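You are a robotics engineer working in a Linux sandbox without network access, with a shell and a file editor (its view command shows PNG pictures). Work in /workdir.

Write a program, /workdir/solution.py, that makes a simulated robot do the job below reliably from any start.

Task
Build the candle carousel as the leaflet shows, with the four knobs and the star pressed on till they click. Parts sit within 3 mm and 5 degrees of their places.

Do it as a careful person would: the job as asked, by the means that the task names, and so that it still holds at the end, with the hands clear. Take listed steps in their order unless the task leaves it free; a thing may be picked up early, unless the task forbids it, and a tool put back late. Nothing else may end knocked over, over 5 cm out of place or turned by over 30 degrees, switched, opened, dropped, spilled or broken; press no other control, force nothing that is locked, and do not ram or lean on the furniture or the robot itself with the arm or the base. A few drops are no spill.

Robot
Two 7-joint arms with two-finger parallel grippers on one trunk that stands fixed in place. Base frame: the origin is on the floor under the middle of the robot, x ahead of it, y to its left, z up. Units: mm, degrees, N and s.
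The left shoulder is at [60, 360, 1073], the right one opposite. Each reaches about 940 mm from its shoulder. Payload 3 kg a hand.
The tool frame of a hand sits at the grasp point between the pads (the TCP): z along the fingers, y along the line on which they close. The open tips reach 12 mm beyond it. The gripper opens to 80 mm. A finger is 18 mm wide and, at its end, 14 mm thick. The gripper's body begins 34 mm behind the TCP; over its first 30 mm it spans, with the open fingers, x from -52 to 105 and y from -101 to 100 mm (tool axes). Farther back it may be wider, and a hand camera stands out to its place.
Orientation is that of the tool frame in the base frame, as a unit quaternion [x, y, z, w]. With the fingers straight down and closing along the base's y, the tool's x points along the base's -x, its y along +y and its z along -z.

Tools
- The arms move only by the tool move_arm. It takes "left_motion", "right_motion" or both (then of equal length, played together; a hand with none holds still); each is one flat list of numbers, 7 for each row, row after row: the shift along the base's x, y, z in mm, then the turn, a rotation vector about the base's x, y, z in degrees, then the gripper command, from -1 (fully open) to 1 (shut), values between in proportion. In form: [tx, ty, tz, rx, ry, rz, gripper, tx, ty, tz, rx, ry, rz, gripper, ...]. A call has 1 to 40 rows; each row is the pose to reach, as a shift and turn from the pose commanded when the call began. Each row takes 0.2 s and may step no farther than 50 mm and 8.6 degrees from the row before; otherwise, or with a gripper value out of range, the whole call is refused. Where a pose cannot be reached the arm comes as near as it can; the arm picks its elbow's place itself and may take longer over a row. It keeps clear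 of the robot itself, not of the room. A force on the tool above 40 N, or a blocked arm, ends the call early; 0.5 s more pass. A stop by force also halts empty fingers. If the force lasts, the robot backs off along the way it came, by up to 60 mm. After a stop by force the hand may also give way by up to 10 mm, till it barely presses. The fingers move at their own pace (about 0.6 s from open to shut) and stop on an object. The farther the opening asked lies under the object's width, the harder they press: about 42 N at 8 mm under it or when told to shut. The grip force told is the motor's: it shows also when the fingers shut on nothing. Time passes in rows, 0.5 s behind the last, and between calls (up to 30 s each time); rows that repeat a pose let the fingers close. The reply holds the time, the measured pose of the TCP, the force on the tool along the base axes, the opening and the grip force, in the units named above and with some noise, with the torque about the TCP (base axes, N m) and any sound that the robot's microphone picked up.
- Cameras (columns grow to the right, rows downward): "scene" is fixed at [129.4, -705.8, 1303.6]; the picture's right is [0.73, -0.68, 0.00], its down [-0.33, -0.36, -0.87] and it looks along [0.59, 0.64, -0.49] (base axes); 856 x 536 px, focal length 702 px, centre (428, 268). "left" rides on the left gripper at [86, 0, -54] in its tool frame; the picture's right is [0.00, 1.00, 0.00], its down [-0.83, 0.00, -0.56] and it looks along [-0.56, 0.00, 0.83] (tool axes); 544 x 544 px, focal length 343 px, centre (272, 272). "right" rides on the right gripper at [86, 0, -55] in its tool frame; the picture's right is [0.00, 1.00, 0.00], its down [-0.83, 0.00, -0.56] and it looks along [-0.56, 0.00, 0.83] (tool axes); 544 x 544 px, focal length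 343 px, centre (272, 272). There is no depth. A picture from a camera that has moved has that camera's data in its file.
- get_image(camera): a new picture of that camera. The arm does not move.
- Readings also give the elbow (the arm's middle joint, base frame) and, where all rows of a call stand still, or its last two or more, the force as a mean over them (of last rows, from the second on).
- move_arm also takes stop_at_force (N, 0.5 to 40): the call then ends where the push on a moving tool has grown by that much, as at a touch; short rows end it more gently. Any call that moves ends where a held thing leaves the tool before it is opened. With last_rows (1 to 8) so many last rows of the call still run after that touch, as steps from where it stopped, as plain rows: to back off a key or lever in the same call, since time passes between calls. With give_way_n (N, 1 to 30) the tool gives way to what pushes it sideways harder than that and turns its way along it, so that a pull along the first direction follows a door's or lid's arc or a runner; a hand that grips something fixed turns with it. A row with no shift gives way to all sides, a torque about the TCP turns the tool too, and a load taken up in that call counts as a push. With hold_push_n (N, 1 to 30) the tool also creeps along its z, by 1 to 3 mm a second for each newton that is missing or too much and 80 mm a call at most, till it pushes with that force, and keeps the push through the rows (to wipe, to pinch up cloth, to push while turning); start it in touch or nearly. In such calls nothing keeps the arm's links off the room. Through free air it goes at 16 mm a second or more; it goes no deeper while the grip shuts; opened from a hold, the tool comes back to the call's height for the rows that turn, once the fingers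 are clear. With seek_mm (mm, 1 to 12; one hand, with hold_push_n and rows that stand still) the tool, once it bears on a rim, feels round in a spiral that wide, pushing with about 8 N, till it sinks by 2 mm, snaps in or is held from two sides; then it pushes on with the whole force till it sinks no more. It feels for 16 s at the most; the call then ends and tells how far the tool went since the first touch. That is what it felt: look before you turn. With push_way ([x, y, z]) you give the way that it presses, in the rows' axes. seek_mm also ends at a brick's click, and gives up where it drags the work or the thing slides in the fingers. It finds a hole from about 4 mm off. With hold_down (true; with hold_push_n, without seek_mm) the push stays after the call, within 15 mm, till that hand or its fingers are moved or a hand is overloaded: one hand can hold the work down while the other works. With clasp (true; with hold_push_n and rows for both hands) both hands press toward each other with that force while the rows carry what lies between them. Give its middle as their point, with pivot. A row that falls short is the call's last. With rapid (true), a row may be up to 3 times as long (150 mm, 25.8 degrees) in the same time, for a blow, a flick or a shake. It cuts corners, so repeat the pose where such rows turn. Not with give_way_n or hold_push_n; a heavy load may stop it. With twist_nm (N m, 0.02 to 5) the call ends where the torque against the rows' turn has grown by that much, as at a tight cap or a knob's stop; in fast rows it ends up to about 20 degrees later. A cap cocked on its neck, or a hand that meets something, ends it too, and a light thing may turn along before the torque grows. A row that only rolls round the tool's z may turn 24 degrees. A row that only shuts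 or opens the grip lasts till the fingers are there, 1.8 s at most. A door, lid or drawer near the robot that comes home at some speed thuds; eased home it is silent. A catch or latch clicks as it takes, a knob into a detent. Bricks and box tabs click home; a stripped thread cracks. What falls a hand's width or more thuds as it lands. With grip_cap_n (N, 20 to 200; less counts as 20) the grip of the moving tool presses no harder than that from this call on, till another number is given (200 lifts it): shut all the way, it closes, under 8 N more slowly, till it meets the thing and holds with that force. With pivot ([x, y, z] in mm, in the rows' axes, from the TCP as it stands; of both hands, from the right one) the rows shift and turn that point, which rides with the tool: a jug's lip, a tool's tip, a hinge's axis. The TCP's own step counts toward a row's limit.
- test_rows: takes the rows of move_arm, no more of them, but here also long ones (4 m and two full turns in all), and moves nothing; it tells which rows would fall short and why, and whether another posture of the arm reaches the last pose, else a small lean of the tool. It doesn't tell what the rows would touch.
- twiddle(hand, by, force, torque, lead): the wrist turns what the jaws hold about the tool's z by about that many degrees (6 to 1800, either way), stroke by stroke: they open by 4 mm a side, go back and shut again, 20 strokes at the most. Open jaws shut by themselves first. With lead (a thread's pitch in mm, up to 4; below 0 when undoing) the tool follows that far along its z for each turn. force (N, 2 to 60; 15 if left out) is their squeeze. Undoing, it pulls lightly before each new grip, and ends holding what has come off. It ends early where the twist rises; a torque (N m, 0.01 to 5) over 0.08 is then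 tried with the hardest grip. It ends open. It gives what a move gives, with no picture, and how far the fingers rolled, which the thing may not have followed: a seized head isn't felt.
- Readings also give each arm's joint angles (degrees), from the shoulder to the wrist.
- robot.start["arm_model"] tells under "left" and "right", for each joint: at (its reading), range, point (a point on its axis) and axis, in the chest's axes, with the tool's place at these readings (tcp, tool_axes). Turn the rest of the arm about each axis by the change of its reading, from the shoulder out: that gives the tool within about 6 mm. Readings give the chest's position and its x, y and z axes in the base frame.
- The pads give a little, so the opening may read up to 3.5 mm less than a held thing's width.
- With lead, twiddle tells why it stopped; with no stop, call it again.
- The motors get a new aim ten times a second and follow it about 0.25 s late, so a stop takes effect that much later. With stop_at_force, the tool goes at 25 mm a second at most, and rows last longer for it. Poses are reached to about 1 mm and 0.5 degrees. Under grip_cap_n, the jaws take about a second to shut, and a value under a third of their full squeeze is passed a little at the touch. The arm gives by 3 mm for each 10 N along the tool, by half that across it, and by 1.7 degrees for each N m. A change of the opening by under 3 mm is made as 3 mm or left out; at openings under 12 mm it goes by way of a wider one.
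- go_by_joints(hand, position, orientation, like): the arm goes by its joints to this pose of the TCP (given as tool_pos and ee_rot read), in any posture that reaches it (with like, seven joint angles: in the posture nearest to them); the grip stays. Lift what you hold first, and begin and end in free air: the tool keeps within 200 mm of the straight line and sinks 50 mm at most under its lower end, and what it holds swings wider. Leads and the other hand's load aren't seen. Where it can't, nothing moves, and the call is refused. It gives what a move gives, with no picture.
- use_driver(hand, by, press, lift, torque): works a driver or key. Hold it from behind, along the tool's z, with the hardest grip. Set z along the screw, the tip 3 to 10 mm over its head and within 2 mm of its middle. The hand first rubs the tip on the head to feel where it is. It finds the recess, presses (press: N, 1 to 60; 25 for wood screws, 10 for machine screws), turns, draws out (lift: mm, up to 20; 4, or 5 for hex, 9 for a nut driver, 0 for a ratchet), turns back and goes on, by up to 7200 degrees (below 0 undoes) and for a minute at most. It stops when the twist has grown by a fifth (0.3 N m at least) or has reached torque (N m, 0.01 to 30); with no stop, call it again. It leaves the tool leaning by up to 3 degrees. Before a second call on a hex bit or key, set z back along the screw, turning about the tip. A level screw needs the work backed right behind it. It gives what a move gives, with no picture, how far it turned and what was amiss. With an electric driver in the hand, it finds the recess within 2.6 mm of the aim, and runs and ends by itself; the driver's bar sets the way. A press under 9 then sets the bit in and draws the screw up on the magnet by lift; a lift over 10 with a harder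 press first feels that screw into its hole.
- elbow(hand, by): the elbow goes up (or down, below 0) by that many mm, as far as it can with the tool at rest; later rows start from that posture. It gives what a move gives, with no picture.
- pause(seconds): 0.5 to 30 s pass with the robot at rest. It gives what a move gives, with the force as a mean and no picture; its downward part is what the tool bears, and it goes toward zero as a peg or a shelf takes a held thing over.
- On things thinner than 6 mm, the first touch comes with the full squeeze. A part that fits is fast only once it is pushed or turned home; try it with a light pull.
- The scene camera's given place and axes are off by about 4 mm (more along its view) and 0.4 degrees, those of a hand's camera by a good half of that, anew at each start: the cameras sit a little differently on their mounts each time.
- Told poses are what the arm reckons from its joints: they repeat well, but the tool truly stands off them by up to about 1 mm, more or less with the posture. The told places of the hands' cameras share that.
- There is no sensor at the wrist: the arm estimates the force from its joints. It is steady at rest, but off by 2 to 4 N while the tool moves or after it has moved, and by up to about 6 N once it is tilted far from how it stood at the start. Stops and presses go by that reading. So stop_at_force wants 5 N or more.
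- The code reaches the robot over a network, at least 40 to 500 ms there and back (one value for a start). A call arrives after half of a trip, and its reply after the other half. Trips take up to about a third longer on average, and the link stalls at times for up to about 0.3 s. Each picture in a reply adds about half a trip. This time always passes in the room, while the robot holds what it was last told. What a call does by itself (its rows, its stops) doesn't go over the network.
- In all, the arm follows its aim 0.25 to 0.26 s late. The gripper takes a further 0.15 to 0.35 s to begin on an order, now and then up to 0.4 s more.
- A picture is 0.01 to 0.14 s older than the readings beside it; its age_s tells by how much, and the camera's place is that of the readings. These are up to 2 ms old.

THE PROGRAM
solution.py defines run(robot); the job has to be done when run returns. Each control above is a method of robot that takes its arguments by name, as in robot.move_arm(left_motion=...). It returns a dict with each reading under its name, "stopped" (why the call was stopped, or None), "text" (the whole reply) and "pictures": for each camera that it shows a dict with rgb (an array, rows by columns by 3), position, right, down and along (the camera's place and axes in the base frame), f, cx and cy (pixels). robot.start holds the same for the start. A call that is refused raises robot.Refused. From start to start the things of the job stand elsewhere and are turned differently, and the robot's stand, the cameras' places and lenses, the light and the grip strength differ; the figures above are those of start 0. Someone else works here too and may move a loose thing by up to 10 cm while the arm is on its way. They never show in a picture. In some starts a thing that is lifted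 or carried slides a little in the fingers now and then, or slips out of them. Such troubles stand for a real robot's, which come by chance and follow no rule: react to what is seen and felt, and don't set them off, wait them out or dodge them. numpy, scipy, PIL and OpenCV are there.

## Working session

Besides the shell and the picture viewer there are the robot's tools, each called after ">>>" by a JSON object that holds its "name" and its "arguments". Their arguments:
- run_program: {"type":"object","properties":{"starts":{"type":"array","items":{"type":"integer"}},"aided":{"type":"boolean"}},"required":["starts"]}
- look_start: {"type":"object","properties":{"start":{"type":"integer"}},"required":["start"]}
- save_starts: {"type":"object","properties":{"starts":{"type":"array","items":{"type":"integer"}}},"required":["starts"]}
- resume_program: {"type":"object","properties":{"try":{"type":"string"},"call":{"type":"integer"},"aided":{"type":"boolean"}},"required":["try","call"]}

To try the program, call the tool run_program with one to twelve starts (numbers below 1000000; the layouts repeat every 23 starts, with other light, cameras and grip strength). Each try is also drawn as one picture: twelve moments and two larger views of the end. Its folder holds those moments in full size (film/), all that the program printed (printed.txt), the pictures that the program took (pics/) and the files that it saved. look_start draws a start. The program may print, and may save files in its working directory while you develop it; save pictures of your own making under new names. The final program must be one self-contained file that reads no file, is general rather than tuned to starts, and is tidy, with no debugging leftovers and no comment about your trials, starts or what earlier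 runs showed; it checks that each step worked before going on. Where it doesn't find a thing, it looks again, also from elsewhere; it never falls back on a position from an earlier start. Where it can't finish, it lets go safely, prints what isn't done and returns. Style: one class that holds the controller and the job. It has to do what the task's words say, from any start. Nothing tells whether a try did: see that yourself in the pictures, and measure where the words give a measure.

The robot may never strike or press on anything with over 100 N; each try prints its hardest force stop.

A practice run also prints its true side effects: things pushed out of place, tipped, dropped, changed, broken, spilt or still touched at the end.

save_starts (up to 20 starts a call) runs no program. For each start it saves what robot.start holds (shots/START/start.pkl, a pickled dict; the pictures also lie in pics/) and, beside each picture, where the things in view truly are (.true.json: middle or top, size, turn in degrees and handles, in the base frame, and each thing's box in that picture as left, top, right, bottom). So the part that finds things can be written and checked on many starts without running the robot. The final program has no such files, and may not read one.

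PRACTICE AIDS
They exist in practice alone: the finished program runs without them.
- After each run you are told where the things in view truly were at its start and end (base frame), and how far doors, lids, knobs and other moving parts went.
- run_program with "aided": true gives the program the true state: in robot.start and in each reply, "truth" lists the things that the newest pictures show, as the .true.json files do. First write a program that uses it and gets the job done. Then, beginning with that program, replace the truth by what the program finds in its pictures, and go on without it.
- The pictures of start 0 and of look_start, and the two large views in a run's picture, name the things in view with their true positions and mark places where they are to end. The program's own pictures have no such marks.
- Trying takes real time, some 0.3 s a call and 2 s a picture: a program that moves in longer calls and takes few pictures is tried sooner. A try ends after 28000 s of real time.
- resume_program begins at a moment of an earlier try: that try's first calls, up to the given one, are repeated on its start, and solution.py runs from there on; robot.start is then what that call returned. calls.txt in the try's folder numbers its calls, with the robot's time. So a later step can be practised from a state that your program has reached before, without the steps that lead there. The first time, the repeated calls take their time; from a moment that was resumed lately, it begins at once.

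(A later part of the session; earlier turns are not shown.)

```bash
cd /workdir; cat src/a_head.py src/c_parts.py
```

```text
"""Builds the candle carousel in the order of its leaflet.

Parts are found by colour in the hand cameras' pictures and measured by fitting their outlines.
Grasps and ways are chosen for clearance against a model of everything on the table.
Lengths are in mm, angles in degrees, and a pose is a 4 x 4 matrix.
"""
from copy import copy
from functools import lru_cache
from itertools import product
from types import SimpleNamespace as Record

import cv2
import numpy as np
from scipy import ndimage
from scipy.spatial.transform import Rotation

UP = np.array([0.0, 0.0, 1.0])


# ---------------------------------------------------------------- poses

def pose(place=(0, 0, 0), turn=(0, 0, 0)):
    """A pose from a place and a rotation vector (or rotation matrix)."""
    out = np.eye(4)
    out[:3, 3] = place
    out[:3, :3] = turn if np.ndim(turn) == 2 else cv2.Rodrigues(np.radians(np.array(turn, float)))[0]
    return out


def inverse(a):
    return np.linalg.inv(a)


def apply(a, points):
    return np.asarray(points, float) @ a[:3, :3].T + a[:3, 3]


def shifted(a, by):
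    return pose(a[:3, 3] + by, a[:3, :3])


def turn_of(matrix):
    return Rotation.from_matrix(matrix[:3, :3]).as_rotvec(degrees=True)


def unit(v):
    return v / np.maximum(np.linalg.norm(v, axis=-1, keepdims=True), 1e-9)


def length(v):
    return float(np.linalg.norm(v))


def angle(a, b):
    return float(np.degrees(np.arccos(np.clip(unit(a) @ unit(b), -1, 1))))


def heading(v):
    return float(np.degrees(np.arctan2(v[1], v[0])))


def toward(azimuth):
    return np.array([np.cos(np.radians(azimuth)), np.sin(np.radians(azimuth)), 0.0])


def wrap(degrees):
    return (degrees + 180) % 360 - 180


def swing(a, b):
    """The shortest rotation (as a vector) that takes direction a to b."""
    axis = np.cross(a, b)
    return unit(axis if length(axis) > 1e-6 else np.cross(a, [0.6, 0.8, 0.0])) * angle(a, b)


def standing(place, yaw=0.0):
    return pose(place, (0, 0, yaw))




# ---------------------------------------------------------------- the parts and the hand

TABLE, MAT = 740.0, 8.0

# Middle and half width of each colour in saturation, hue and brightness.
TONES = {
    "any": ((0, 0, 0), (99, 99, 99)),
    "red": ((1.00, -0.80, 4.0), (0.60, 0.52, 9.0)),
    "green": ((-0.03, 0.72, 4.0), (0.32, 0.45, 9.0)),
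    "white": ((0.06, 0.06, 5.3), (0.22, 0.16, 0.7)),
    "steel": ((0.10, 0.06, 4.5), (0.32, 0.20, 9.0)),
    "dark": ((0.07, 0.05, 3.5), (0.40, 0.30, 1.1)),
    "wood": ((0.56, 0.21, 4.5), (0.15, 0.14, 9.0)),
    "brass": ((1.55, 0.73, 4.5), (0.88, 0.45, 9.0)),
    "brown": ((0.55, -0.05, 4.0), (0.28, 0.15, 9.0)),
    "blue": ((-0.34, 0.08, 4.0), (0.20, 0.18, 9.0)),
    "table": ((0.76, 0.25, 4.5), (0.20, 0.15, 9.0)),
}
COLOURS = list(TONES)

PILLAR_RING, CANDLE_RING, PEG_RING = 70.7, 82.0, 33.2


def base_shape():
    disc = lathe([(0, 0), (101, 0), (101, 16), (99, 18), (0, 18)], "brown")
    bush = [(0, 18), (11.75, 18), (11.75, 36), (4.8, 36), (3.3, 34.5), (3.3, 19), (0, 19)]
    socket = [(0, 18), (12, 18), (12, 33.5), (5.8, 33.5), (4.3, 32), (4.3, 18.5), (0, 18.5)]
    cup = [(0, 18), (16, 18), (16, 20), (10.3, 20), (10.3, 34.5), (8.3, 34.5), (7.3, 33.5), (7.3, 20), (0, 20)]
    return make_shape(disc, lathe(bush, "brass"),
                      *[lathe(socket, "red", PILLAR_RING * toward(45 + 90 * k)) for k in range(4)],
                      *[lathe(cup, "brass", CANDLE_RING * toward(90 * k)) for k in range(4)])


def spindle_shape():
    shaft = [(0, 0), (2, 0), (3, 1), (3, 16), (4, 16), (4, 131), (2.7, 132), (2.7, 164.5), (1.5, 166), (0, 166)]
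    return make_shape(tube(0, 11, 16, 22, "brass"), lathe(shaft, "steel"))


def turntable_shape():
    peg = [(0, 6), (3, 6), (3, 16), (2, 17), (0, 17)]
    return make_shape(lathe([(4.5, 1.5), (6, 0), (48.6, 0), (48.6, 6), (4.5, 6)], "white"), tube(4.5, 10, 6, 26, "wood"),
                      *[lathe(peg, "wood", PEG_RING * toward(120 * k)) for k in range(3)])


def tree_shape():
    trunk = [(0, 11), (3.4, 11), (3.4, 1.2), (4.6, 0), (8.8, 0), (8.8, 13), (0, 13)]
    crown = [(0, 13), (12.5, 13), (12.5, 23), (7, 25.5), (10, 25.5), (10, 33), (3.75, 37), (7.4, 37), (0.4, 54), (0, 54)]
    return make_shape(lathe(crown, "green"), lathe(trunk, "brown"))


def candle_shape():
    return make_shape(lathe([(0, 0), (6, 0), (7, 1), (7, 53.5), (3, 60), (0, 60)], "red"))


def pillar_shape():
    return make_shape(lathe([(0, 0), (3, 0), (4, 1), (4, 14), (9, 14), (9, 24), (6, 27.25), (8.5, 31), (6, 34.5),
                             (9, 50), (8.25, 66), (6, 82), (8.5, 86), (6, 90), (9, 93), (9, 109), (4, 109), (4, 127),
                             (3, 128), (0, 128)], "wood"))


def brace_shape():
    arm = [(10, -7.5), (64, -7.5), (64, 7.5), (10, 7.5)]
    return make_shape(tube(4.8, 14, 0, 16, "red"),
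                      *[tube(4.4, 11.5, 0, 8, "red", PILLAR_RING * toward(90 * k)) for k in range(4)],
                      *[plate(arm, 0, 8, "red", standing((0, 0, 0), 90 * k)) for k in range(4)])


def knob_shape():
    dome = [(9.6 * np.cos(a), 10.3 + 10.6 * np.sin(a)) for a in np.radians(np.arange(0, 90, 15))]
    return make_shape(lathe([(0, 9), (4.3, 9), (4.3, 1.2), (5.4, 0), (9.6, 0), *dome, (0, 20.9)], "wood"))


def fan_shape():
    blade = [(10, -3), (79.7, -16.2), (82.5, -13.5), (82.5, 13.5), (79.7, 16.2), (10, 3)]
    return make_shape(tube(2.8, 11.5, 0, 22, "wood"),
                      *[plate(blade, -1, 1, "wood", standing((0, 0, 12.2), 36 * k) @ pose(turn=(20, 0, 0)))
                        for k in range(10)])


def star_shape():
    """Its middle is that of the plate, about which it looks nearly the same in five turns."""
    points = [(6.8 if k % 2 else 15.5) * toward(90 + 36 * k)[:2] for k in range(10)]
    shape = make_shape(lathe([(0, 9), (2.9, 9), (2.9, 1.2), (4.1, 0), (7.3, 0), (7.8, 0.5), (7.8, 12.7), (0, 18)], "brass"),
                       plate(points, -1.9, 1.9, "brass", pose((0, 0, 24), (90, 0, 0))))
    shape.middle, shape.radius = 24 * UP, 26.0
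    return shape


def grip(at, width, dip, turns=24, azimuths=(0,), tilts=(-45, -32, -20, -10, 0, 10, 18, 25, 30, 34), asides=(0,), price=0):
    """A way to hold a part: the point between the pads, the width there, how far below it the fingers reach, in how
    many like places round the part it is found, the ways in which the fingers may point, and how far off the point."""
    return Record(at=np.array(at, float), width=width, dips=np.atleast_1d(dip), turns=turns, azimuths=azimuths,
                  tilts=tilts, asides=asides, price=price)


def crosswise(height, width, dip, turns=24):
    """A grip on the sides of a lying part."""
    return grip((0, 0, height), width, dip, turns, (90, 270))


def lengthwise(long, dip, turns=24):
    """A grip on the ends of a lying part, to get it away from an edge that it has rolled against."""
    return grip((0, 0, long / 2), long, dip, turns, (0, 180), (-15, 0, 15), (0, -4, 4), 3)


def part(shape, host, seats, entry, upright, lying=(), tilts=(0,), period=0, lean=2.0, topples=None, holder=None,
         yaws=24, clicks=False):
    """A kind of part.

    host: the kind that it goes on. seats: its places on the base (for trees, on the turntable).
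    entry: how far it goes down from where it meets the host. upright, lying: its grips. tilts: how it may rest.
    period: the turn after which it looks the same (0 if round). lean: how far it may lean when upright.
    topples: the lean up to which it rights itself (None if it cannot stand). holder: the cup that it comes in.
    yaws: in how many turns it may sit in its seat."""
    return Record(shape=shape, host=host, seats=seats, entry=entry, upright=upright, lying=lying, tilts=tilts,
                  period=period, lean=lean, topples=topples, holder=holder, yaws=yaws, clicks=clicks,
                  pushes=(20, 30) if clicks else (13,))


def ring_of(count, radius, height, first=0.0):
    return [pose(radius * toward(first + 360 * k / count) + height * UP) for k in range(count)]


def holder_shape(radius, height, bore):
    return make_shape(tube(bore, radius, -2, height - 2, "table"))


PARTS = {
    "base": part(base_shape(), None, [np.eye(4)], 0, grip((0, 0, 29), 23.5, 8, 4, (0, 22, 45, 67)), period=90, lean=0.02),
    "spindle": part(spindle_shape(), "base", ring_of(1, 0, 20), 16, grip((0, 0, 145), 5.4, 10), [crosswise(115, 8, 3)],
                    (0, 93), holder=holder_shape(10, 16, 3.5)),
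    "turntable": part(turntable_shape(), "spindle", ring_of(1, 0, 42), 144,
                      grip((PEG_RING, 0, 12), 6, 4.5, 3, (150, 165, 180, 195, 210)), period=120, lean=8, topples=0),
    "tree": part(tree_shape(), "turntable", ring_of(3, PEG_RING, 6), 11, grip((0, 0, 18), 25, 4),
                 [crosswise(20, 25, (10, 7, 3)), lengthwise(54, 8)], (0, 92), topples=8),
    "candle": part(candle_shape(), "base", ring_of(4, CANDLE_RING, 21), 14, grip((0, 0, 44), 14, 9),
                   [crosswise(42, 14, 5.5), lengthwise(60, 5)], (0, 90), topples=0, holder=holder_shape(14, 14, 7.5)),
    "pillar": part(pillar_shape(), "base", ring_of(4, PILLAR_RING, 20, 45), 14, grip((0, 0, 101), 18, 8),
                   [crosswise(101, 18, 7)], (0, 90), holder=holder_shape(11, 16, 4.5)),
    "brace": part(brace_shape(), "pillar", [standing((0, 0, 129), 45)], 60, grip((42, 0, 4), 15, (10, 6, 2.5), 4, (0, 180)),
                  period=90, lean=6, topples=0, yaws=4),
    "knob": part(knob_shape(), "brace", ring_of(4, PILLAR_RING, 137, 45), 11, grip((0, 0, 6), 19, 4.3),
                 [crosswise(11, 19, (8.3, 4.5)), lengthwise(21, 7)], (0, 28, 90, 152, 180), topples=16, clicks=True),
    "fan": part(fan_shape(), "spindle", ring_of(1, 0, 154), 33, grip((0, 0, 19), 23, 2.5, 10, (0, 18)),
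                period=36, lean=6, topples=0),
    "star": part(star_shape(), "fan", ring_of(1, 0, 176.5), 11, grip((0, 0, 26), 3.8, 7, 2),
                 [crosswise(29, 29.5, 2.5, 1), lengthwise(39.5, 3.5, 1)], (0, 103.3), period=180, topples=9, clicks=True),
}

DOWN = pose(turn=(0, 180, 0))
CAMERA = pose((85.7, 0, -54), (0, -34.24, 0)) @ pose(turn=(0, 0, 90))


def pad_edges(opening):
    """The straight edges of both finger pads that the hand's camera sees, in the tool frame."""
    rows = []
    for side in (1, -1):
        for a, b, out in (((8.7, 9, 10.0), (8.7, 3, 10.0), UP), ((10.16, 9.3, -5), (10.16, 9.3, 7), (0, side, 0)),
                          ((6, 7.98, -6.46), (-7, 7.98, -6.46), (0, side, 0)),
                          ((-8.7, 9.5, -5.33), (-8.7, 3, -5.33), (-1, 0, 0))):
            a, b = (np.add(end, (0, opening / 2, 0)) * (1, side, 1) for end in (a, b))
            eye, out = unit(CAMERA[:3, 3] - a), 0.1 * np.array(out)
            rows.append(edge_rows(along(a, b, 0.7), unit(b - a), out + eye, out - eye, 0.7))
    rows = np.vstack(rows)
    return Record(pieces=(), point=rows[:, :3], tangent=rows[:, 3:6], side_a=rows[:, 6:9], side_b=rows[:, 9:12],
                  span=rows[:, 12], colour=np.full(len(rows), COLOURS.index("dark")), sharp=np.ones(len(rows), bool))


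@lru_cache(None)
def fingers(opening):
    """Both fingers in the tool frame."""
    pad, shank = [(0, -7), (15, -7), (14, 12), (0, 12)], [(7, -7), (17, -40), (29, -40), (15, -7)]
    frame = pose(turn=[[0, 0, 1], [1, 0, 0], [0, 1, 0]])
    return make_shape(*[plate(np.add(outline, (opening / 2, 0))[::side] * (side, 1), -10.5, 10.5, "any", frame)
                        for side in (1, -1) for outline in (pad, shank)])
```

```bash
cd /workdir; cat src/e_search.py; cat harness.py; cat stub.py; cat exp_star.py; cat lg.sh
```

```text
# ---------------------------------------------------------------- finding things

VOXEL = 3.0
SEARCH_BOX = np.array([[500, -600, TABLE - 1], [960, 680, TABLE + 20]])


def box_around(point, reach, top=SEARCH_BOX[1, 2]):
    return np.array([[*(point[:2] - reach), SEARCH_BOX[0, 2]], [*(point[:2] + reach), top]])


def unexplained(view, known, colour):
    """The view's pixels that show neither the fingers nor this colour on any of the known (shape, pose) pairs."""
    free = view.free.copy()
    for shape, where in known:
        for piece in shape.pieces:
            points = apply(where, piece.skin if piece.colour == colour else np.zeros((0, 3)))
            for pixel, depth in zip(project(view, points), apply(view.into, points)[:, 2]):
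                if depth > 30 and abs(pixel).max() < 2000:
                    cv2.circle(free, (int(pixel[0]), int(pixel[1])), int(view.f / depth * 4.8) + 1, 0, -1)
    return free


def lens_of(view):
    return np.array([[view.f, 0, view.centre[0]], [0, view.f, view.centre[1]], [0, 0, 1]]) @ view.into[:3]


def stain(view, known, colour, power=1):
    """For each pixel: how well it has a colour that the known parts do not explain, and whether it counts."""
    mask = unexplained(view, known, colour)
    return cv2.merge([view.colours[COLOURS.index(colour)] ** power * mask, mask])


def colour_volume(views, known, colour, low, size, step=VOXEL):
    """For each cell of a box (indexed z, y, x), how well the views agree that it has the colour."""
    total = np.zeros((*size[::-1], 2), np.float32)
    for view in views:
        image = stain(view, known, colour)
        for k, layer in enumerate(total):
            warp = lens_of(view) @ [[step, 0, low[0]], [0, step, low[1]], [0, 0, low[2] + k * step], [0, 0, 1]]
            layer += cv2.warpPerspective(image, warp, layer.shape[1::-1], flags=cv2.INTER_LINEAR | cv2.WARP_INVERSE_MAP)
    return total[..., 0] / np.maximum(total[..., 1], 1.5)


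def resting(shape, tilt):
    """The shape tipped over by tilt, with its middle over the origin and its lowest point on it."""
    tipped = pose(turn=(tilt, 0, 0)) @ pose(-shape.middle * [0, 0, 1])
    return shifted(tipped, -apply(tipped, shape.skin)[:, 2].min() * UP)


@lru_cache(None)
def probes(kind, tilt, count, depth=0.8):
    """For each colour of a resting part: points that should have it, and points beside them that should not."""
    shape = PARTS[kind].shape
    where = resting(shape, tilt)
    skin = apply(where, shape.skin)
    grid = np.mgrid[tuple(slice(a, b, 2.0) for a, b in zip(skin.min(0) - (9, 9, -2), skin.max(0) + (9, 9, 0)))]
    grid, out = np.moveaxis(grid, 0, -1), {}
    for colour in dict.fromkeys(piece.colour for piece in shape.pieces):
        pieces = Record(pieces=[piece for piece in shape.pieces if piece.colour == colour])
        gap = distance(pieces, apply(inverse(where), grid.reshape(-1, 3))).reshape(grid.shape[:3])
        inside, beside = grid[gap < -depth], grid[(gap < 8) & (gap.min(2, keepdims=True) > 3.5)]
        out[colour] = [points[np.random.default_rng(0).choice(len(points), count)] for points in (inside, beside)]
    return out


def rests(kind, tilts, step):
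    """The ways in which a part may rest: tilt and yaw, in steps that move its ends by about step mm."""
    this = PARTS[kind]
    for tilt in tilts:
        period = 360 if tilt % 180 else this.period
        count = max(int(np.radians(period) * min(this.shape.radius, 60) / step), 1)
        yield from ((tilt, yaw) for yaw in np.arange(count) * period / count)


def search(kind, tilts, views, known, low, high, most):
    """Likely poses of a part whose foot lies in a box, by its colours alone: (score, pose), the best first."""
    shape = PARTS[kind].shape
    edge, count = int(shape.radius / VOXEL) + 5, 60 if shape.radius > 40 else 30
    low = np.array(low, float) - VOXEL * np.array([edge, edge, 0])
    levels = int((high[2] - low[2]) / VOXEL) + 1
    tall = max(apply(resting(shape, tilt), shape.skin)[:, 2].max() for tilt in (0, *tilts))
    size = np.r_[((high[:2] - low[:2]) / VOXEL).astype(int) + edge, levels + int(tall / VOXEL) + 4]
    volumes = {colour: colour_volume(views, known, colour, low, size).ravel() for colour in probes(kind, 0, count)}
    strides = np.array([1, size[0], size[0] * size[1]])
    everywhere = np.mgrid[edge:size[0] - edge, edge:size[1] - edge, :levels].reshape(3, -1).T @ strides
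    main = next(iter(volumes))
    stained = np.flatnonzero(volumes[main] > 0.4)
    allowed = np.zeros(size.prod(), bool)
    allowed[everywhere] = True
    found = []
    for tilt, yaw in rests(kind, tilts, 8.0):
        turn = standing((0, 0, 0), yaw)
        offsets = {colour: [np.round(apply(turn, points) / VOXEL).astype(int) @ strides for points in pair]
                   for colour, pair in probes(kind, tilt, count).items()}
        cells = np.unique(np.concatenate([stained - offset for offset in offsets[main][0][:3]]))
        cells = cells[allowed[np.clip(cells, 0, len(allowed) - 1)]]
        cells = cells[volumes[main][cells[:, None] + offsets[main][0][:10]].mean(1) > 0.35]
        score = np.mean([volumes[colour][cells[:, None] + inside].mean(1) - volumes[colour][cells[:, None] + beside].mean(1)
                         for colour, (inside, beside) in offsets.items()], axis=0)
        places = low + VOXEL * np.column_stack(np.unravel_index(cells, size[::-1])[::-1])
        found += [(score[i], standing(places[i], yaw) @ resting(shape, tilt)) for i in peaks(score, places, most)]
    middles = np.array([apply(where, shape.middle) for _, where in found]).reshape(-1, 3)
    return [found[i] for i in peaks(np.array([score for score, _ in found]), middles, most)]


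def search_askew(kind, views, known, place):
    """Likely poses of a flat part that leans on the carousel: random poses, of which the best are varied less and less."""
    shape, dice = PARTS[kind].shape, np.random.default_rng(0)
    pairs = {colour: np.vstack(pair) - resting(shape, 0)[:3, 3] for colour, pair in probes(kind, 0, 100, 0.1).items()}
    stains = {colour: [stain(view, known, colour, 2) for view in views] for colour in pairs}

    def match(poses, colour):
        points, total = spread(poses, pairs[colour]), 0
        for view, image in zip(views, stains[colour]):
            lens = lens_of(view).astype(np.float32)
            seen = points @ lens[:, :3].T + lens[:, 3]
            total += cv2.remap(image, seen[..., :2] / np.maximum(seen[..., 2:], 1), None, cv2.INTER_LINEAR)
        total = total.reshape(len(poses), 2, 100, 2).sum(2)
        return total[..., 0] / np.maximum(total[..., 1], 200) @ (1, -1)

    middles = place + dice.uniform((-110, -110, 20), (110, 110, 185), (30000, 3))
    turns = Rotation.from_rotvec(dice.normal(0, 0.3, middles.shape) * (1, 1, 0))
    turns *= Rotation.from_rotvec(dice.uniform(0, 2 * np.pi, (len(turns), 1)) * UP)
    for reach in (0, 14, 12, 10, 8, 6, 4, 3, 2):
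        steps = reach * dice.random((len(turns), 1)) * dice.normal(size=(2, *middles.shape))
        middles, turns = middles + steps[0], Rotation.from_rotvec(steps[1] / 60) * turns
        poses = np.tile(np.eye(4), (len(turns), 1, 1))
        poses[:, :3, :3], poses[:, :3, 3] = turns.as_matrix(), middles - turns.apply(shape.middle)
        score = np.mean([match(poses, colour) for colour in pairs], axis=0)
        found = [(score[i], poses[i]) for i in peaks(score, middles, 4)]
        best = np.repeat(np.argsort(-score)[:400], 60)
        middles, turns = middles[best], turns[best]
    return found


def peaks(score, places, most):
    """The indices of the best scores, none of them close to a better one."""
    score, out = score.copy(), []
    while len(out) < most and len(score) and score.max() > 0.08:
        out.append(score.argmax())
        score[np.hypot(*(places - places[out[-1]])[:, :2].T) < 14] = 0
    return out


def measure(kind, start, views, others, shift=6.0, reaches=(5, 3, 1.8, 1.0)):
    """Fits a resting part from a pose near its own."""
    this, upright = PARTS[kind], abs(start[2, 2]) > 0.9
    lean = this.lean if upright else 12.0
    spin = 15.0 if this.period else 0.01
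    return fit(this.shape, start, views, (shift, shift, shift, lean, lean, spin), others, reaches, axes=start[:3, :3])


def sinking(shape, where, floor):
    """How deep a pose lies in the floor: the least and the most that the floor's steps leave open."""
    points = apply(where, shape.skin)
    under = np.array([floor[cells(points + 4 * toward(azimuth))] for azimuth in range(0, 360, 90)])
    return (under.min(0) - points[:, 2]).max(), (under.max(0) - points[:, 2]).max()


def unrest(shape, where, floor):
    """From 0 to 1: how far a pose is from resting on the floor, neither sunk into it nor floating."""
    least, most = sinking(shape, where, floor)
    return float(np.clip((max(least, -most - 1) - 2) / 4, 0, 1))


def rested(kind, where, floor):
    """A pose that nearly rests on the floor, made to rest on it. On level ground a part takes one of its known tilts."""
    shape, tipped = PARTS[kind].shape, angle(where[:3, 2], UP)
    least, most = sinking(shape, where, floor)
    excess = min((tipped - tilt for tilt in PARTS[kind].tilts), key=abs)
    if least == most and abs(excess) < 6:
        middle = apply(where, shape.middle)
        where = pose(middle, excess * unit(swing(where[:3, 2], UP))) @ pose(-middle) @ where
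        least, _ = sinking(shape, where, floor)
    return shifted(where, least * UP) if -2.5 < least < 4 else where


def settle(kind, tilts, near, views, others, floor):
    """Tries every way in which a part may rest about where a pose is, and keeps the one that fits best."""
    shape, tries = PARTS[kind].shape, []
    middle = apply(near, shape.middle)
    foot = np.r_[middle[:2], apply(near, shape.skin)[:, 2].min()]
    scale = max(max(view.f / length(view.pose[:3, 3] - middle) for view in views), 1.3)

    def merit(result):
        return result.score - 0.2 * result.seen * unrest(shape, result.pose, floor)

    for start in [near] + [standing(foot, yaw) @ resting(shape, tilt) for tilt, yaw in rests(kind, tilts, 10.0)]:
        tries.append(measure(kind, start, views, others, reaches=(2.8 * scale, 1.3 * scale)))
    best = sorted(tries, key=merit)[-5:]
    return max((measure(kind, result.pose, views, others, reaches=(3, 1.8, 1.0)) for result in best), key=merit)


def measure_closely(kind, start, views, others, floor):
    this = PARTS[kind]
    others = beside(others, apply(start, this.shape.middle))
    if this.topples:
        return settle(kind, this.tilts, start, views, others, floor)
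    return measure(kind, start, views, others, reaches=(8, 5, 3, 1.8, 1.0))


def overlaps(shape, where, others):
    """Whether a shape lies in one of the others, or is one of them."""
    for other, place in others:
        gap = distance(other, apply(inverse(place) @ where, shape.skin))
        if (gap < 1.5).mean() > 0.4 or (distance(shape, apply(inverse(where) @ place, other.skin)) < -2.5).sum() > 2:
            return True
        if (gap < -3).mean() > 0.03:
            return True
    return False


def best_views(views, point, most):
    """The nearest of the views that have the point in their picture."""
    pixels = [project(view, point) for view in views]
    views = [view for view, pixel in zip(views, pixels) if in_frame(view, pixel, 10) and sample(view.free, pixel) > 0.5]
    return sorted(views, key=lambda view: length(view.pose[:3, 3] - point))[:most]


def beside(others, point, reach=150.0):
    return [(shape, where) for shape, where in others if length(apply(where, shape.middle) - point) < shape.radius + reach]


def on_table(ground, point):
    """Whether a point is over the table and in front of the leaflet."""
    return cv2.dilate(ground.table.astype(np.uint8), disc(5))[cells(point)] and ground.floor[cells(point)] <= TABLE + 2 * MAT


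def confirm(kind, tilts, candidates, views, known, ground, floor, count):
    """Those candidates of a search whose edges fit and that are none of the known (shape, pose) pairs, the surest first."""
    shape, fitted, found = PARTS[kind].shape, [], []
    for colour_score, where in candidates:
        middle = apply(where, shape.middle)
        sure = [(shape, result.pose) for result in fitted if result.trust > 1.2]
        near, others = best_views(views, middle, 4), beside(list(known) + sure, middle)
        if len(sure) == count or not near or not on_table(ground, middle) or overlaps(shape, where, others):
            continue
        if len(tilts) > 1 or kind == "turntable":
            result = settle(kind, tilts, where, near, others, floor)
        else:
            result = measure(kind, where, near, others, reaches=(8, 5, 3, 1.8, 1.0))
        result.trust = result.share + colour_score - 0.2 * unrest(shape, result.pose, floor)
        if result.share > 0.22 and result.trust > 0.6 and not overlaps(shape, result.pose, others):
            fitted.append(result)
    for result in sorted(fitted, key=lambda result: -result.trust):
        if not overlaps(shape, result.pose, [(shape, other.pose) for other in found]):
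            found.append(result)
    return found


def find(kind, tilts, views, known, ground, floor, count, box=SEARCH_BOX):
    """Parts of a kind that rest in a box over the table."""
    return confirm(kind, tilts, search(kind, tilts, views, known, *box, 2 * count + 4), views, known, ground, floor, count)


def find_fallen(kind, views, known, ground, floor, place):
    """Parts of a kind that have come to lie anyhow on the carousel at a place."""
    if PARTS[kind].lying:
        return find(kind, (0, 25, 60, 90, 120, 155), views, known, ground, floor, 1, box_around(place, 125, TABLE + 185))
    return confirm(kind, (0,), search_askew(kind, views, known, place), views, known, ground, floor, 1)
"""dev wrapper: logs calls, fits and views of lib.Carousel"""
import os
os.environ['OMP_NUM_THREADS']='1'; os.environ['OPENBLAS_NUM_THREADS']='1'
import sys, gzip, json, pickle, time, traceback, shutil, importlib.util
import numpy as np, cv2
cv2.setNumThreads(1)
MAXH=int(open('/workdir/maxh.txt').read())
def load():
    shutil.copy('/workdir/lib.py','lib_used.py')
    sp=importlib.util.spec_from_file_location('lib','lib_used.py'); m=importlib.util.module_from_spec(sp); sys.modules['lib']=m; sp.loader.exec_module(m); return m
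def ps(L,p): return '(%.1f %.1f %.1f | t%.1f az%.0f yaw%.1f)'%(*p[:3,3],L.angle(p[:3,2],L.UP),L.heading(p[:3,2]),L.heading(p[:3,0]))
class Spy:
    def __init__(s,robot,log,L): s.r=robot; s.start=robot.start; s.Refused=robot.Refused; s.log=log; s.n=0; s.truth=None; s.L=L
    def __getattr__(s,name):
        f=getattr(s.r,name)
        def call(**kw):
            s.n+=1
            try: r=f(**kw)
            except s.r.Refused as e: s.log('  #%d REFUSED %s %s'%(s.n,name,e)); raise
            if name=='get_image': s.truth=r.get('truth'); return r
            pass
            h='left' if 'left_motion' in kw or kw.get('hand')=='left' else 'right'
            if h+'_tool_pos' not in r: s.log('  #%d %s %s'%(s.n,name,r['text'])); return r
            std=('tool_pos','ee_rot','_force','torque','width','angles','elbow',"z of",'position','axes','mean force')
            ex={k:v for k,v in r.items() if not k.endswith(std) and not k.startswith('stop') and k not in('text','time_s','truth','pictures')}
            m=kw.get(h+'_motion',[0]*7); o={k:v for k,v in kw.items() if not k.endswith('_motion')}
            s.log('  #%d %.0fs %s n%d d(%.1f %.1f %.1f)%s -> %s F%s w%.1f j%s %s %s'%(s.n,r['time_s'],h[0],len(m)//7,*m[-7:-4],o or '',r[h+'_tool_pos'],r[h+'_force'],r[h+'_grip_width'],[round(a) for a in r[h+'_joint angles']],r['stopped'] or '',ex or ''))
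            return r
        return call
def number(): return int(os.getcwd().split('start')[-1].split('/')[0]) if 'start' in os.getcwd() else 0
def make(robot):
    L=load(); out=open('log.txt','w'); t0=time.time(); stack=[]
    def log(t): out.write(t+'\n'); out.flush()
    spy=Spy(robot,log,L); C=L.Carousel; dump=open('views.pkl','wb'); count=[0]; hitches=[0]; fits=[]
    def short(a):
        if isinstance(a,np.ndarray): return ps(L,a) if a.shape==(4,4) else str(np.round(a,1))
        if hasattr(a,'name'): return a.name
        if hasattr(a,'kind'): return a.kind+ps(L,a.pose)
        if hasattr(a,'style'): return 'move[%.1f arm%d seat%s open%d pick%s put%s]'%(a.cost,a.arm,a.seat,a.style.opening,ps(L,a.start@a.style.grasp),ps(L,a.goal@a.style.grasp))
        if hasattr(a,'cost'): return 'nomove'
        if isinstance(a,(str,int,float,bool,np.bool_)) or a is None: return str(a)
        return '.'
    def wrap(name):
        f=getattr(C,name)
        def g(self,*a,**k):
            if name=='advance':
                os.makedirs('states',exist_ok=True); log('STATE call %d'%spy.n)
                with gzip.open('states/%d.pkl'%spy.n,'wb',1) as f_: pickle.dump(dict({k:v for k,v in vars(self).items() if k not in('robot','log','reading','holders') and not callable(v)},holders=[([k for k in L.PARTS if L.PARTS[k].holder is s][0],p) for s,p in self.holders],reading={k:v for k,v in self.reading.items() if k not in('pictures','truth')}),f_)
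            log('%s> %s %s  [%.0f]'%(' '*len(stack),name,' '.join(map(short,a)),time.time()-t0)); stack.append(name)
            if name=='free_hands':
                hitches[0]+=1
                if hitches[0]>MAXH+1: raise KeyError('too many hitches')
            n0=len(fits)
            try: r=f(self,*a,**k)
            except Exception as e:
                log('!! %s: %r'%(name,e))
                if not isinstance(e,RuntimeError): log(traceback.format_exc())
                raise
            finally:
                stack.pop()
                if name=='follow_base' and fits: log(fits[-1][1])
                elif name in('measure_held','stands_at','follow_turntable','measure_seat') and fits: log(max(fits)[1])
                elif name in('pick',) and fits:
                    log(fits[0][1])
                    if fits[1:]: log(max(fits[1:])[1])
                del fits[:]
            if name=='take_stock':
                for t in self.things: log('   stock %s seat %s'%(short(t),t.seat))
                pickle.dump(('stock',[(t.kind,t.pose,t.seat) for t in self.things],self.ground),dump)
            elif name=='inspect': log('   = '+short(a[0]))
            elif r is not None and not hasattr(r,'name') and short(r)!='.': log('%s< %s %s'%(' '*len(stack),name,short(r)))
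            return r
        setattr(C,name,g)
    for n in ('search_carousel','take_stock','inspect','measure_held','follow_base','measure_seat','stands_at','check_seat','press_on_top','seat_part','push','free_hands','clear_lane','working_place','pick','set_down','insert','press','plan_for','advance','draw_base_near','recover','let_go','look_at','clear_way','shove','follow_turntable','bring_out'):
        if hasattr(C,n): wrap(n)
    fit=L.fit
    def fit2(shape,start,views,*a,**k):
        r=fit(shape,start,views,*a,**k)
        if sys._getframe(1).f_code.co_name in('follow_base','measure_held','measure_seat','stands_at','pick','<genexpr>') and stack and stack[-1] in('measure_held','measure_seat','stands_at','pick','follow_base','follow_turntable'):
            fits.append((r.score,'     fit %s %.2f/%.0f %s d%s'%(stack[-1],r.share,r.seen,ps(L,r.pose),np.round(r.pose[:3,3]-start[:3,3],1))))
        return r
    L.fit=fit2
    vo=C.view_of; seen=set()
    def view_of(self,hand,pic):
        v=vo(self,hand,pic)
        if hand.balance:
            pickle.dump(('view',dict(i=count[0],call=spy.n,hand=hand.name,png=cv2.imencode('.png',v.rgb)[1],pic={k:x for k,x in pic.items() if k!='rgb'},pose=v.pose,tool=v.tool,w=self.width(hand),balance=hand.balance,stack=list(stack),truth=spy.truth,
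                things=[(t.kind,t.pose,t.seat) for t in self.things],held=hand.held and (hand.held.kind,hand.held.pose))),dump); dump.flush()
            if 'take_stock' not in stack:
                log('    view %d %s'%(count[0],ps(L,v.tool)))
            count[0]+=1
        return v
    C.view_of=view_of
    if robot.start.get('time_s',0)>1:
        run_,call=json.load(open('/workdir/resume.json')); c=C.__new__(C); vars(c).update(pickle.load(gzip.open('/workdir/runs/%s/states/%d.pkl'%(run_,call)))); c.robot=spy; spy.n=call
        c.holders=[(L.PARTS[k].holder,p) for k,p in c.holders]; ts=c.take_stock; first=[1]
        c.take_stock=lambda: first.pop() if first else ts(); c.unchecked=c.unchecked or []; c.snapped=False; c.resumed=True; c.tried=[]; vars(c).setdefault('early_moves',0); [vars(t).setdefault('home',True) for t in c.things]
    else: c=C(spy)
    c.log=log
    return L,c
def run(robot):
    L,c=make(robot)
    try:
        if (getattr(c,'resumed',0) or 4600<=number()<4800) and os.path.exists('/workdir/exp.py'):
            g=dict(vars(L),ps=lambda p:ps(L,p),NUMBER=number()); exec(open('/workdir/exp.py').read(),g); g['experiment'](c)
        else: c.build()
    except Exception: c.log(traceback.format_exc()); print(traceback.format_exc()[-90:])
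def scout(robot):
    """survey, then close looks at the small parts"""
    L,c=make(robot); c.take_stock()
    for t in c.all_of('knob')+c.all_of('star')+[t for t in c.all_of('tree') if t.pose[2,2]<0.7]:
        try: c.inspect(t)
        except RuntimeError as e: pass
full=run
def run(robot):
    s=int(os.getcwd().split('start')[-1].split('/')[0]) if 'start' in os.getcwd() else 0
    try: (scout if 2300<=s<2323 else full)(robot)
    except Exception: print(traceback.format_exc()[-600:])
import sys; sys.path.insert(0,'/workdir')
from harness import run
import sys
def experiment(c):
    rng=np.random.default_rng(NUMBER); kind='star'; out=[]; L=sys.modules['lib']; sd=L.set_downs; lean=[9]; c.take_stock=lambda: type(c).take_stock(c)
    L.set_downs=lambda k,r,o,leans,turns: sd(k,r,o,{lean[0]} if turns>1 else leans,turns)
    def step(doubt):
        if doubt: c.free_hands(); c.take_stock()
        if not c.all_of(kind): raise RuntimeError('no star')
        t=c.all_of(kind)[0]; c.inspect(t)
        if t.pose[2,2]>0.9:
            out.append('U'); lean[0]=27-lean[0]; top=c.heights(t); spots=free_spots(c.ground.bare&(top==c.ground.floor),top,20,(750,300),40)
            goals=[(shifted(standing(spots[i],rng.uniform(0,360))@resting(PARTS[kind].shape,50),4*UP),rng.uniform(0,3),None) for i in rng.integers(len(spots),size=40)]
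            m=best_moves(kind,[t.pose],goals,c.shoulders,room_over(top))[0]; h=c.pick(t,m); c.rise(h,22,5.0); c.set_down(h,m.goal)
            s=c.all_of(kind)[0]; s.pose=m.goal@pose(turn=(53,0,0)); s.pose=shifted(s.pose,(c.ground.floor[cells(s.pose[:3,3])]-apply(s.pose,PARTS[kind].shape.skin)[:,2].min())*UP); c.tried=[]
        else:
            m=c.plan_for(t)
            out.append('x' if m.cost==np.inf else 's%d/%d'%(angle(m.goal[:3,2],UP),angle((m.start@m.style.grasp)[:3,2],-UP)) if m.goal[2,2]>0.8 else 'l'); c.move_on(t)
    ok=True
    for i in range(26):
        ok=c.attempt(step,not ok)
        if not ok: out.append('!')
    print(' '.join(out))
#!/bin/bash
# lg.sh RUN FROM TO [width]
sed -n "$2,$3p" /workdir/runs/$1/log.txt | sed "s/ j\[[^]]*\]//; s/{'stop_at_force': \([0-9.]*\)}/ G\1/; s/stopped in row \([0-9]*\) ([a-z]* hand): the force on the tool changed by as much as was asked[^{]*/TOUCH@\1 /; s/stopped in row [0-9]* ([a-z]* hand): //; s/ doubt\[.*//; s/ move\[.*\]  \[/ [/" | sed "s,'stops so far': '[^']*',,"  | grep -v "^ *> \(plan_for\|look_at\|let_go\|measure_held\|measure_seat\)" | cut -c1-${4:-190}
```

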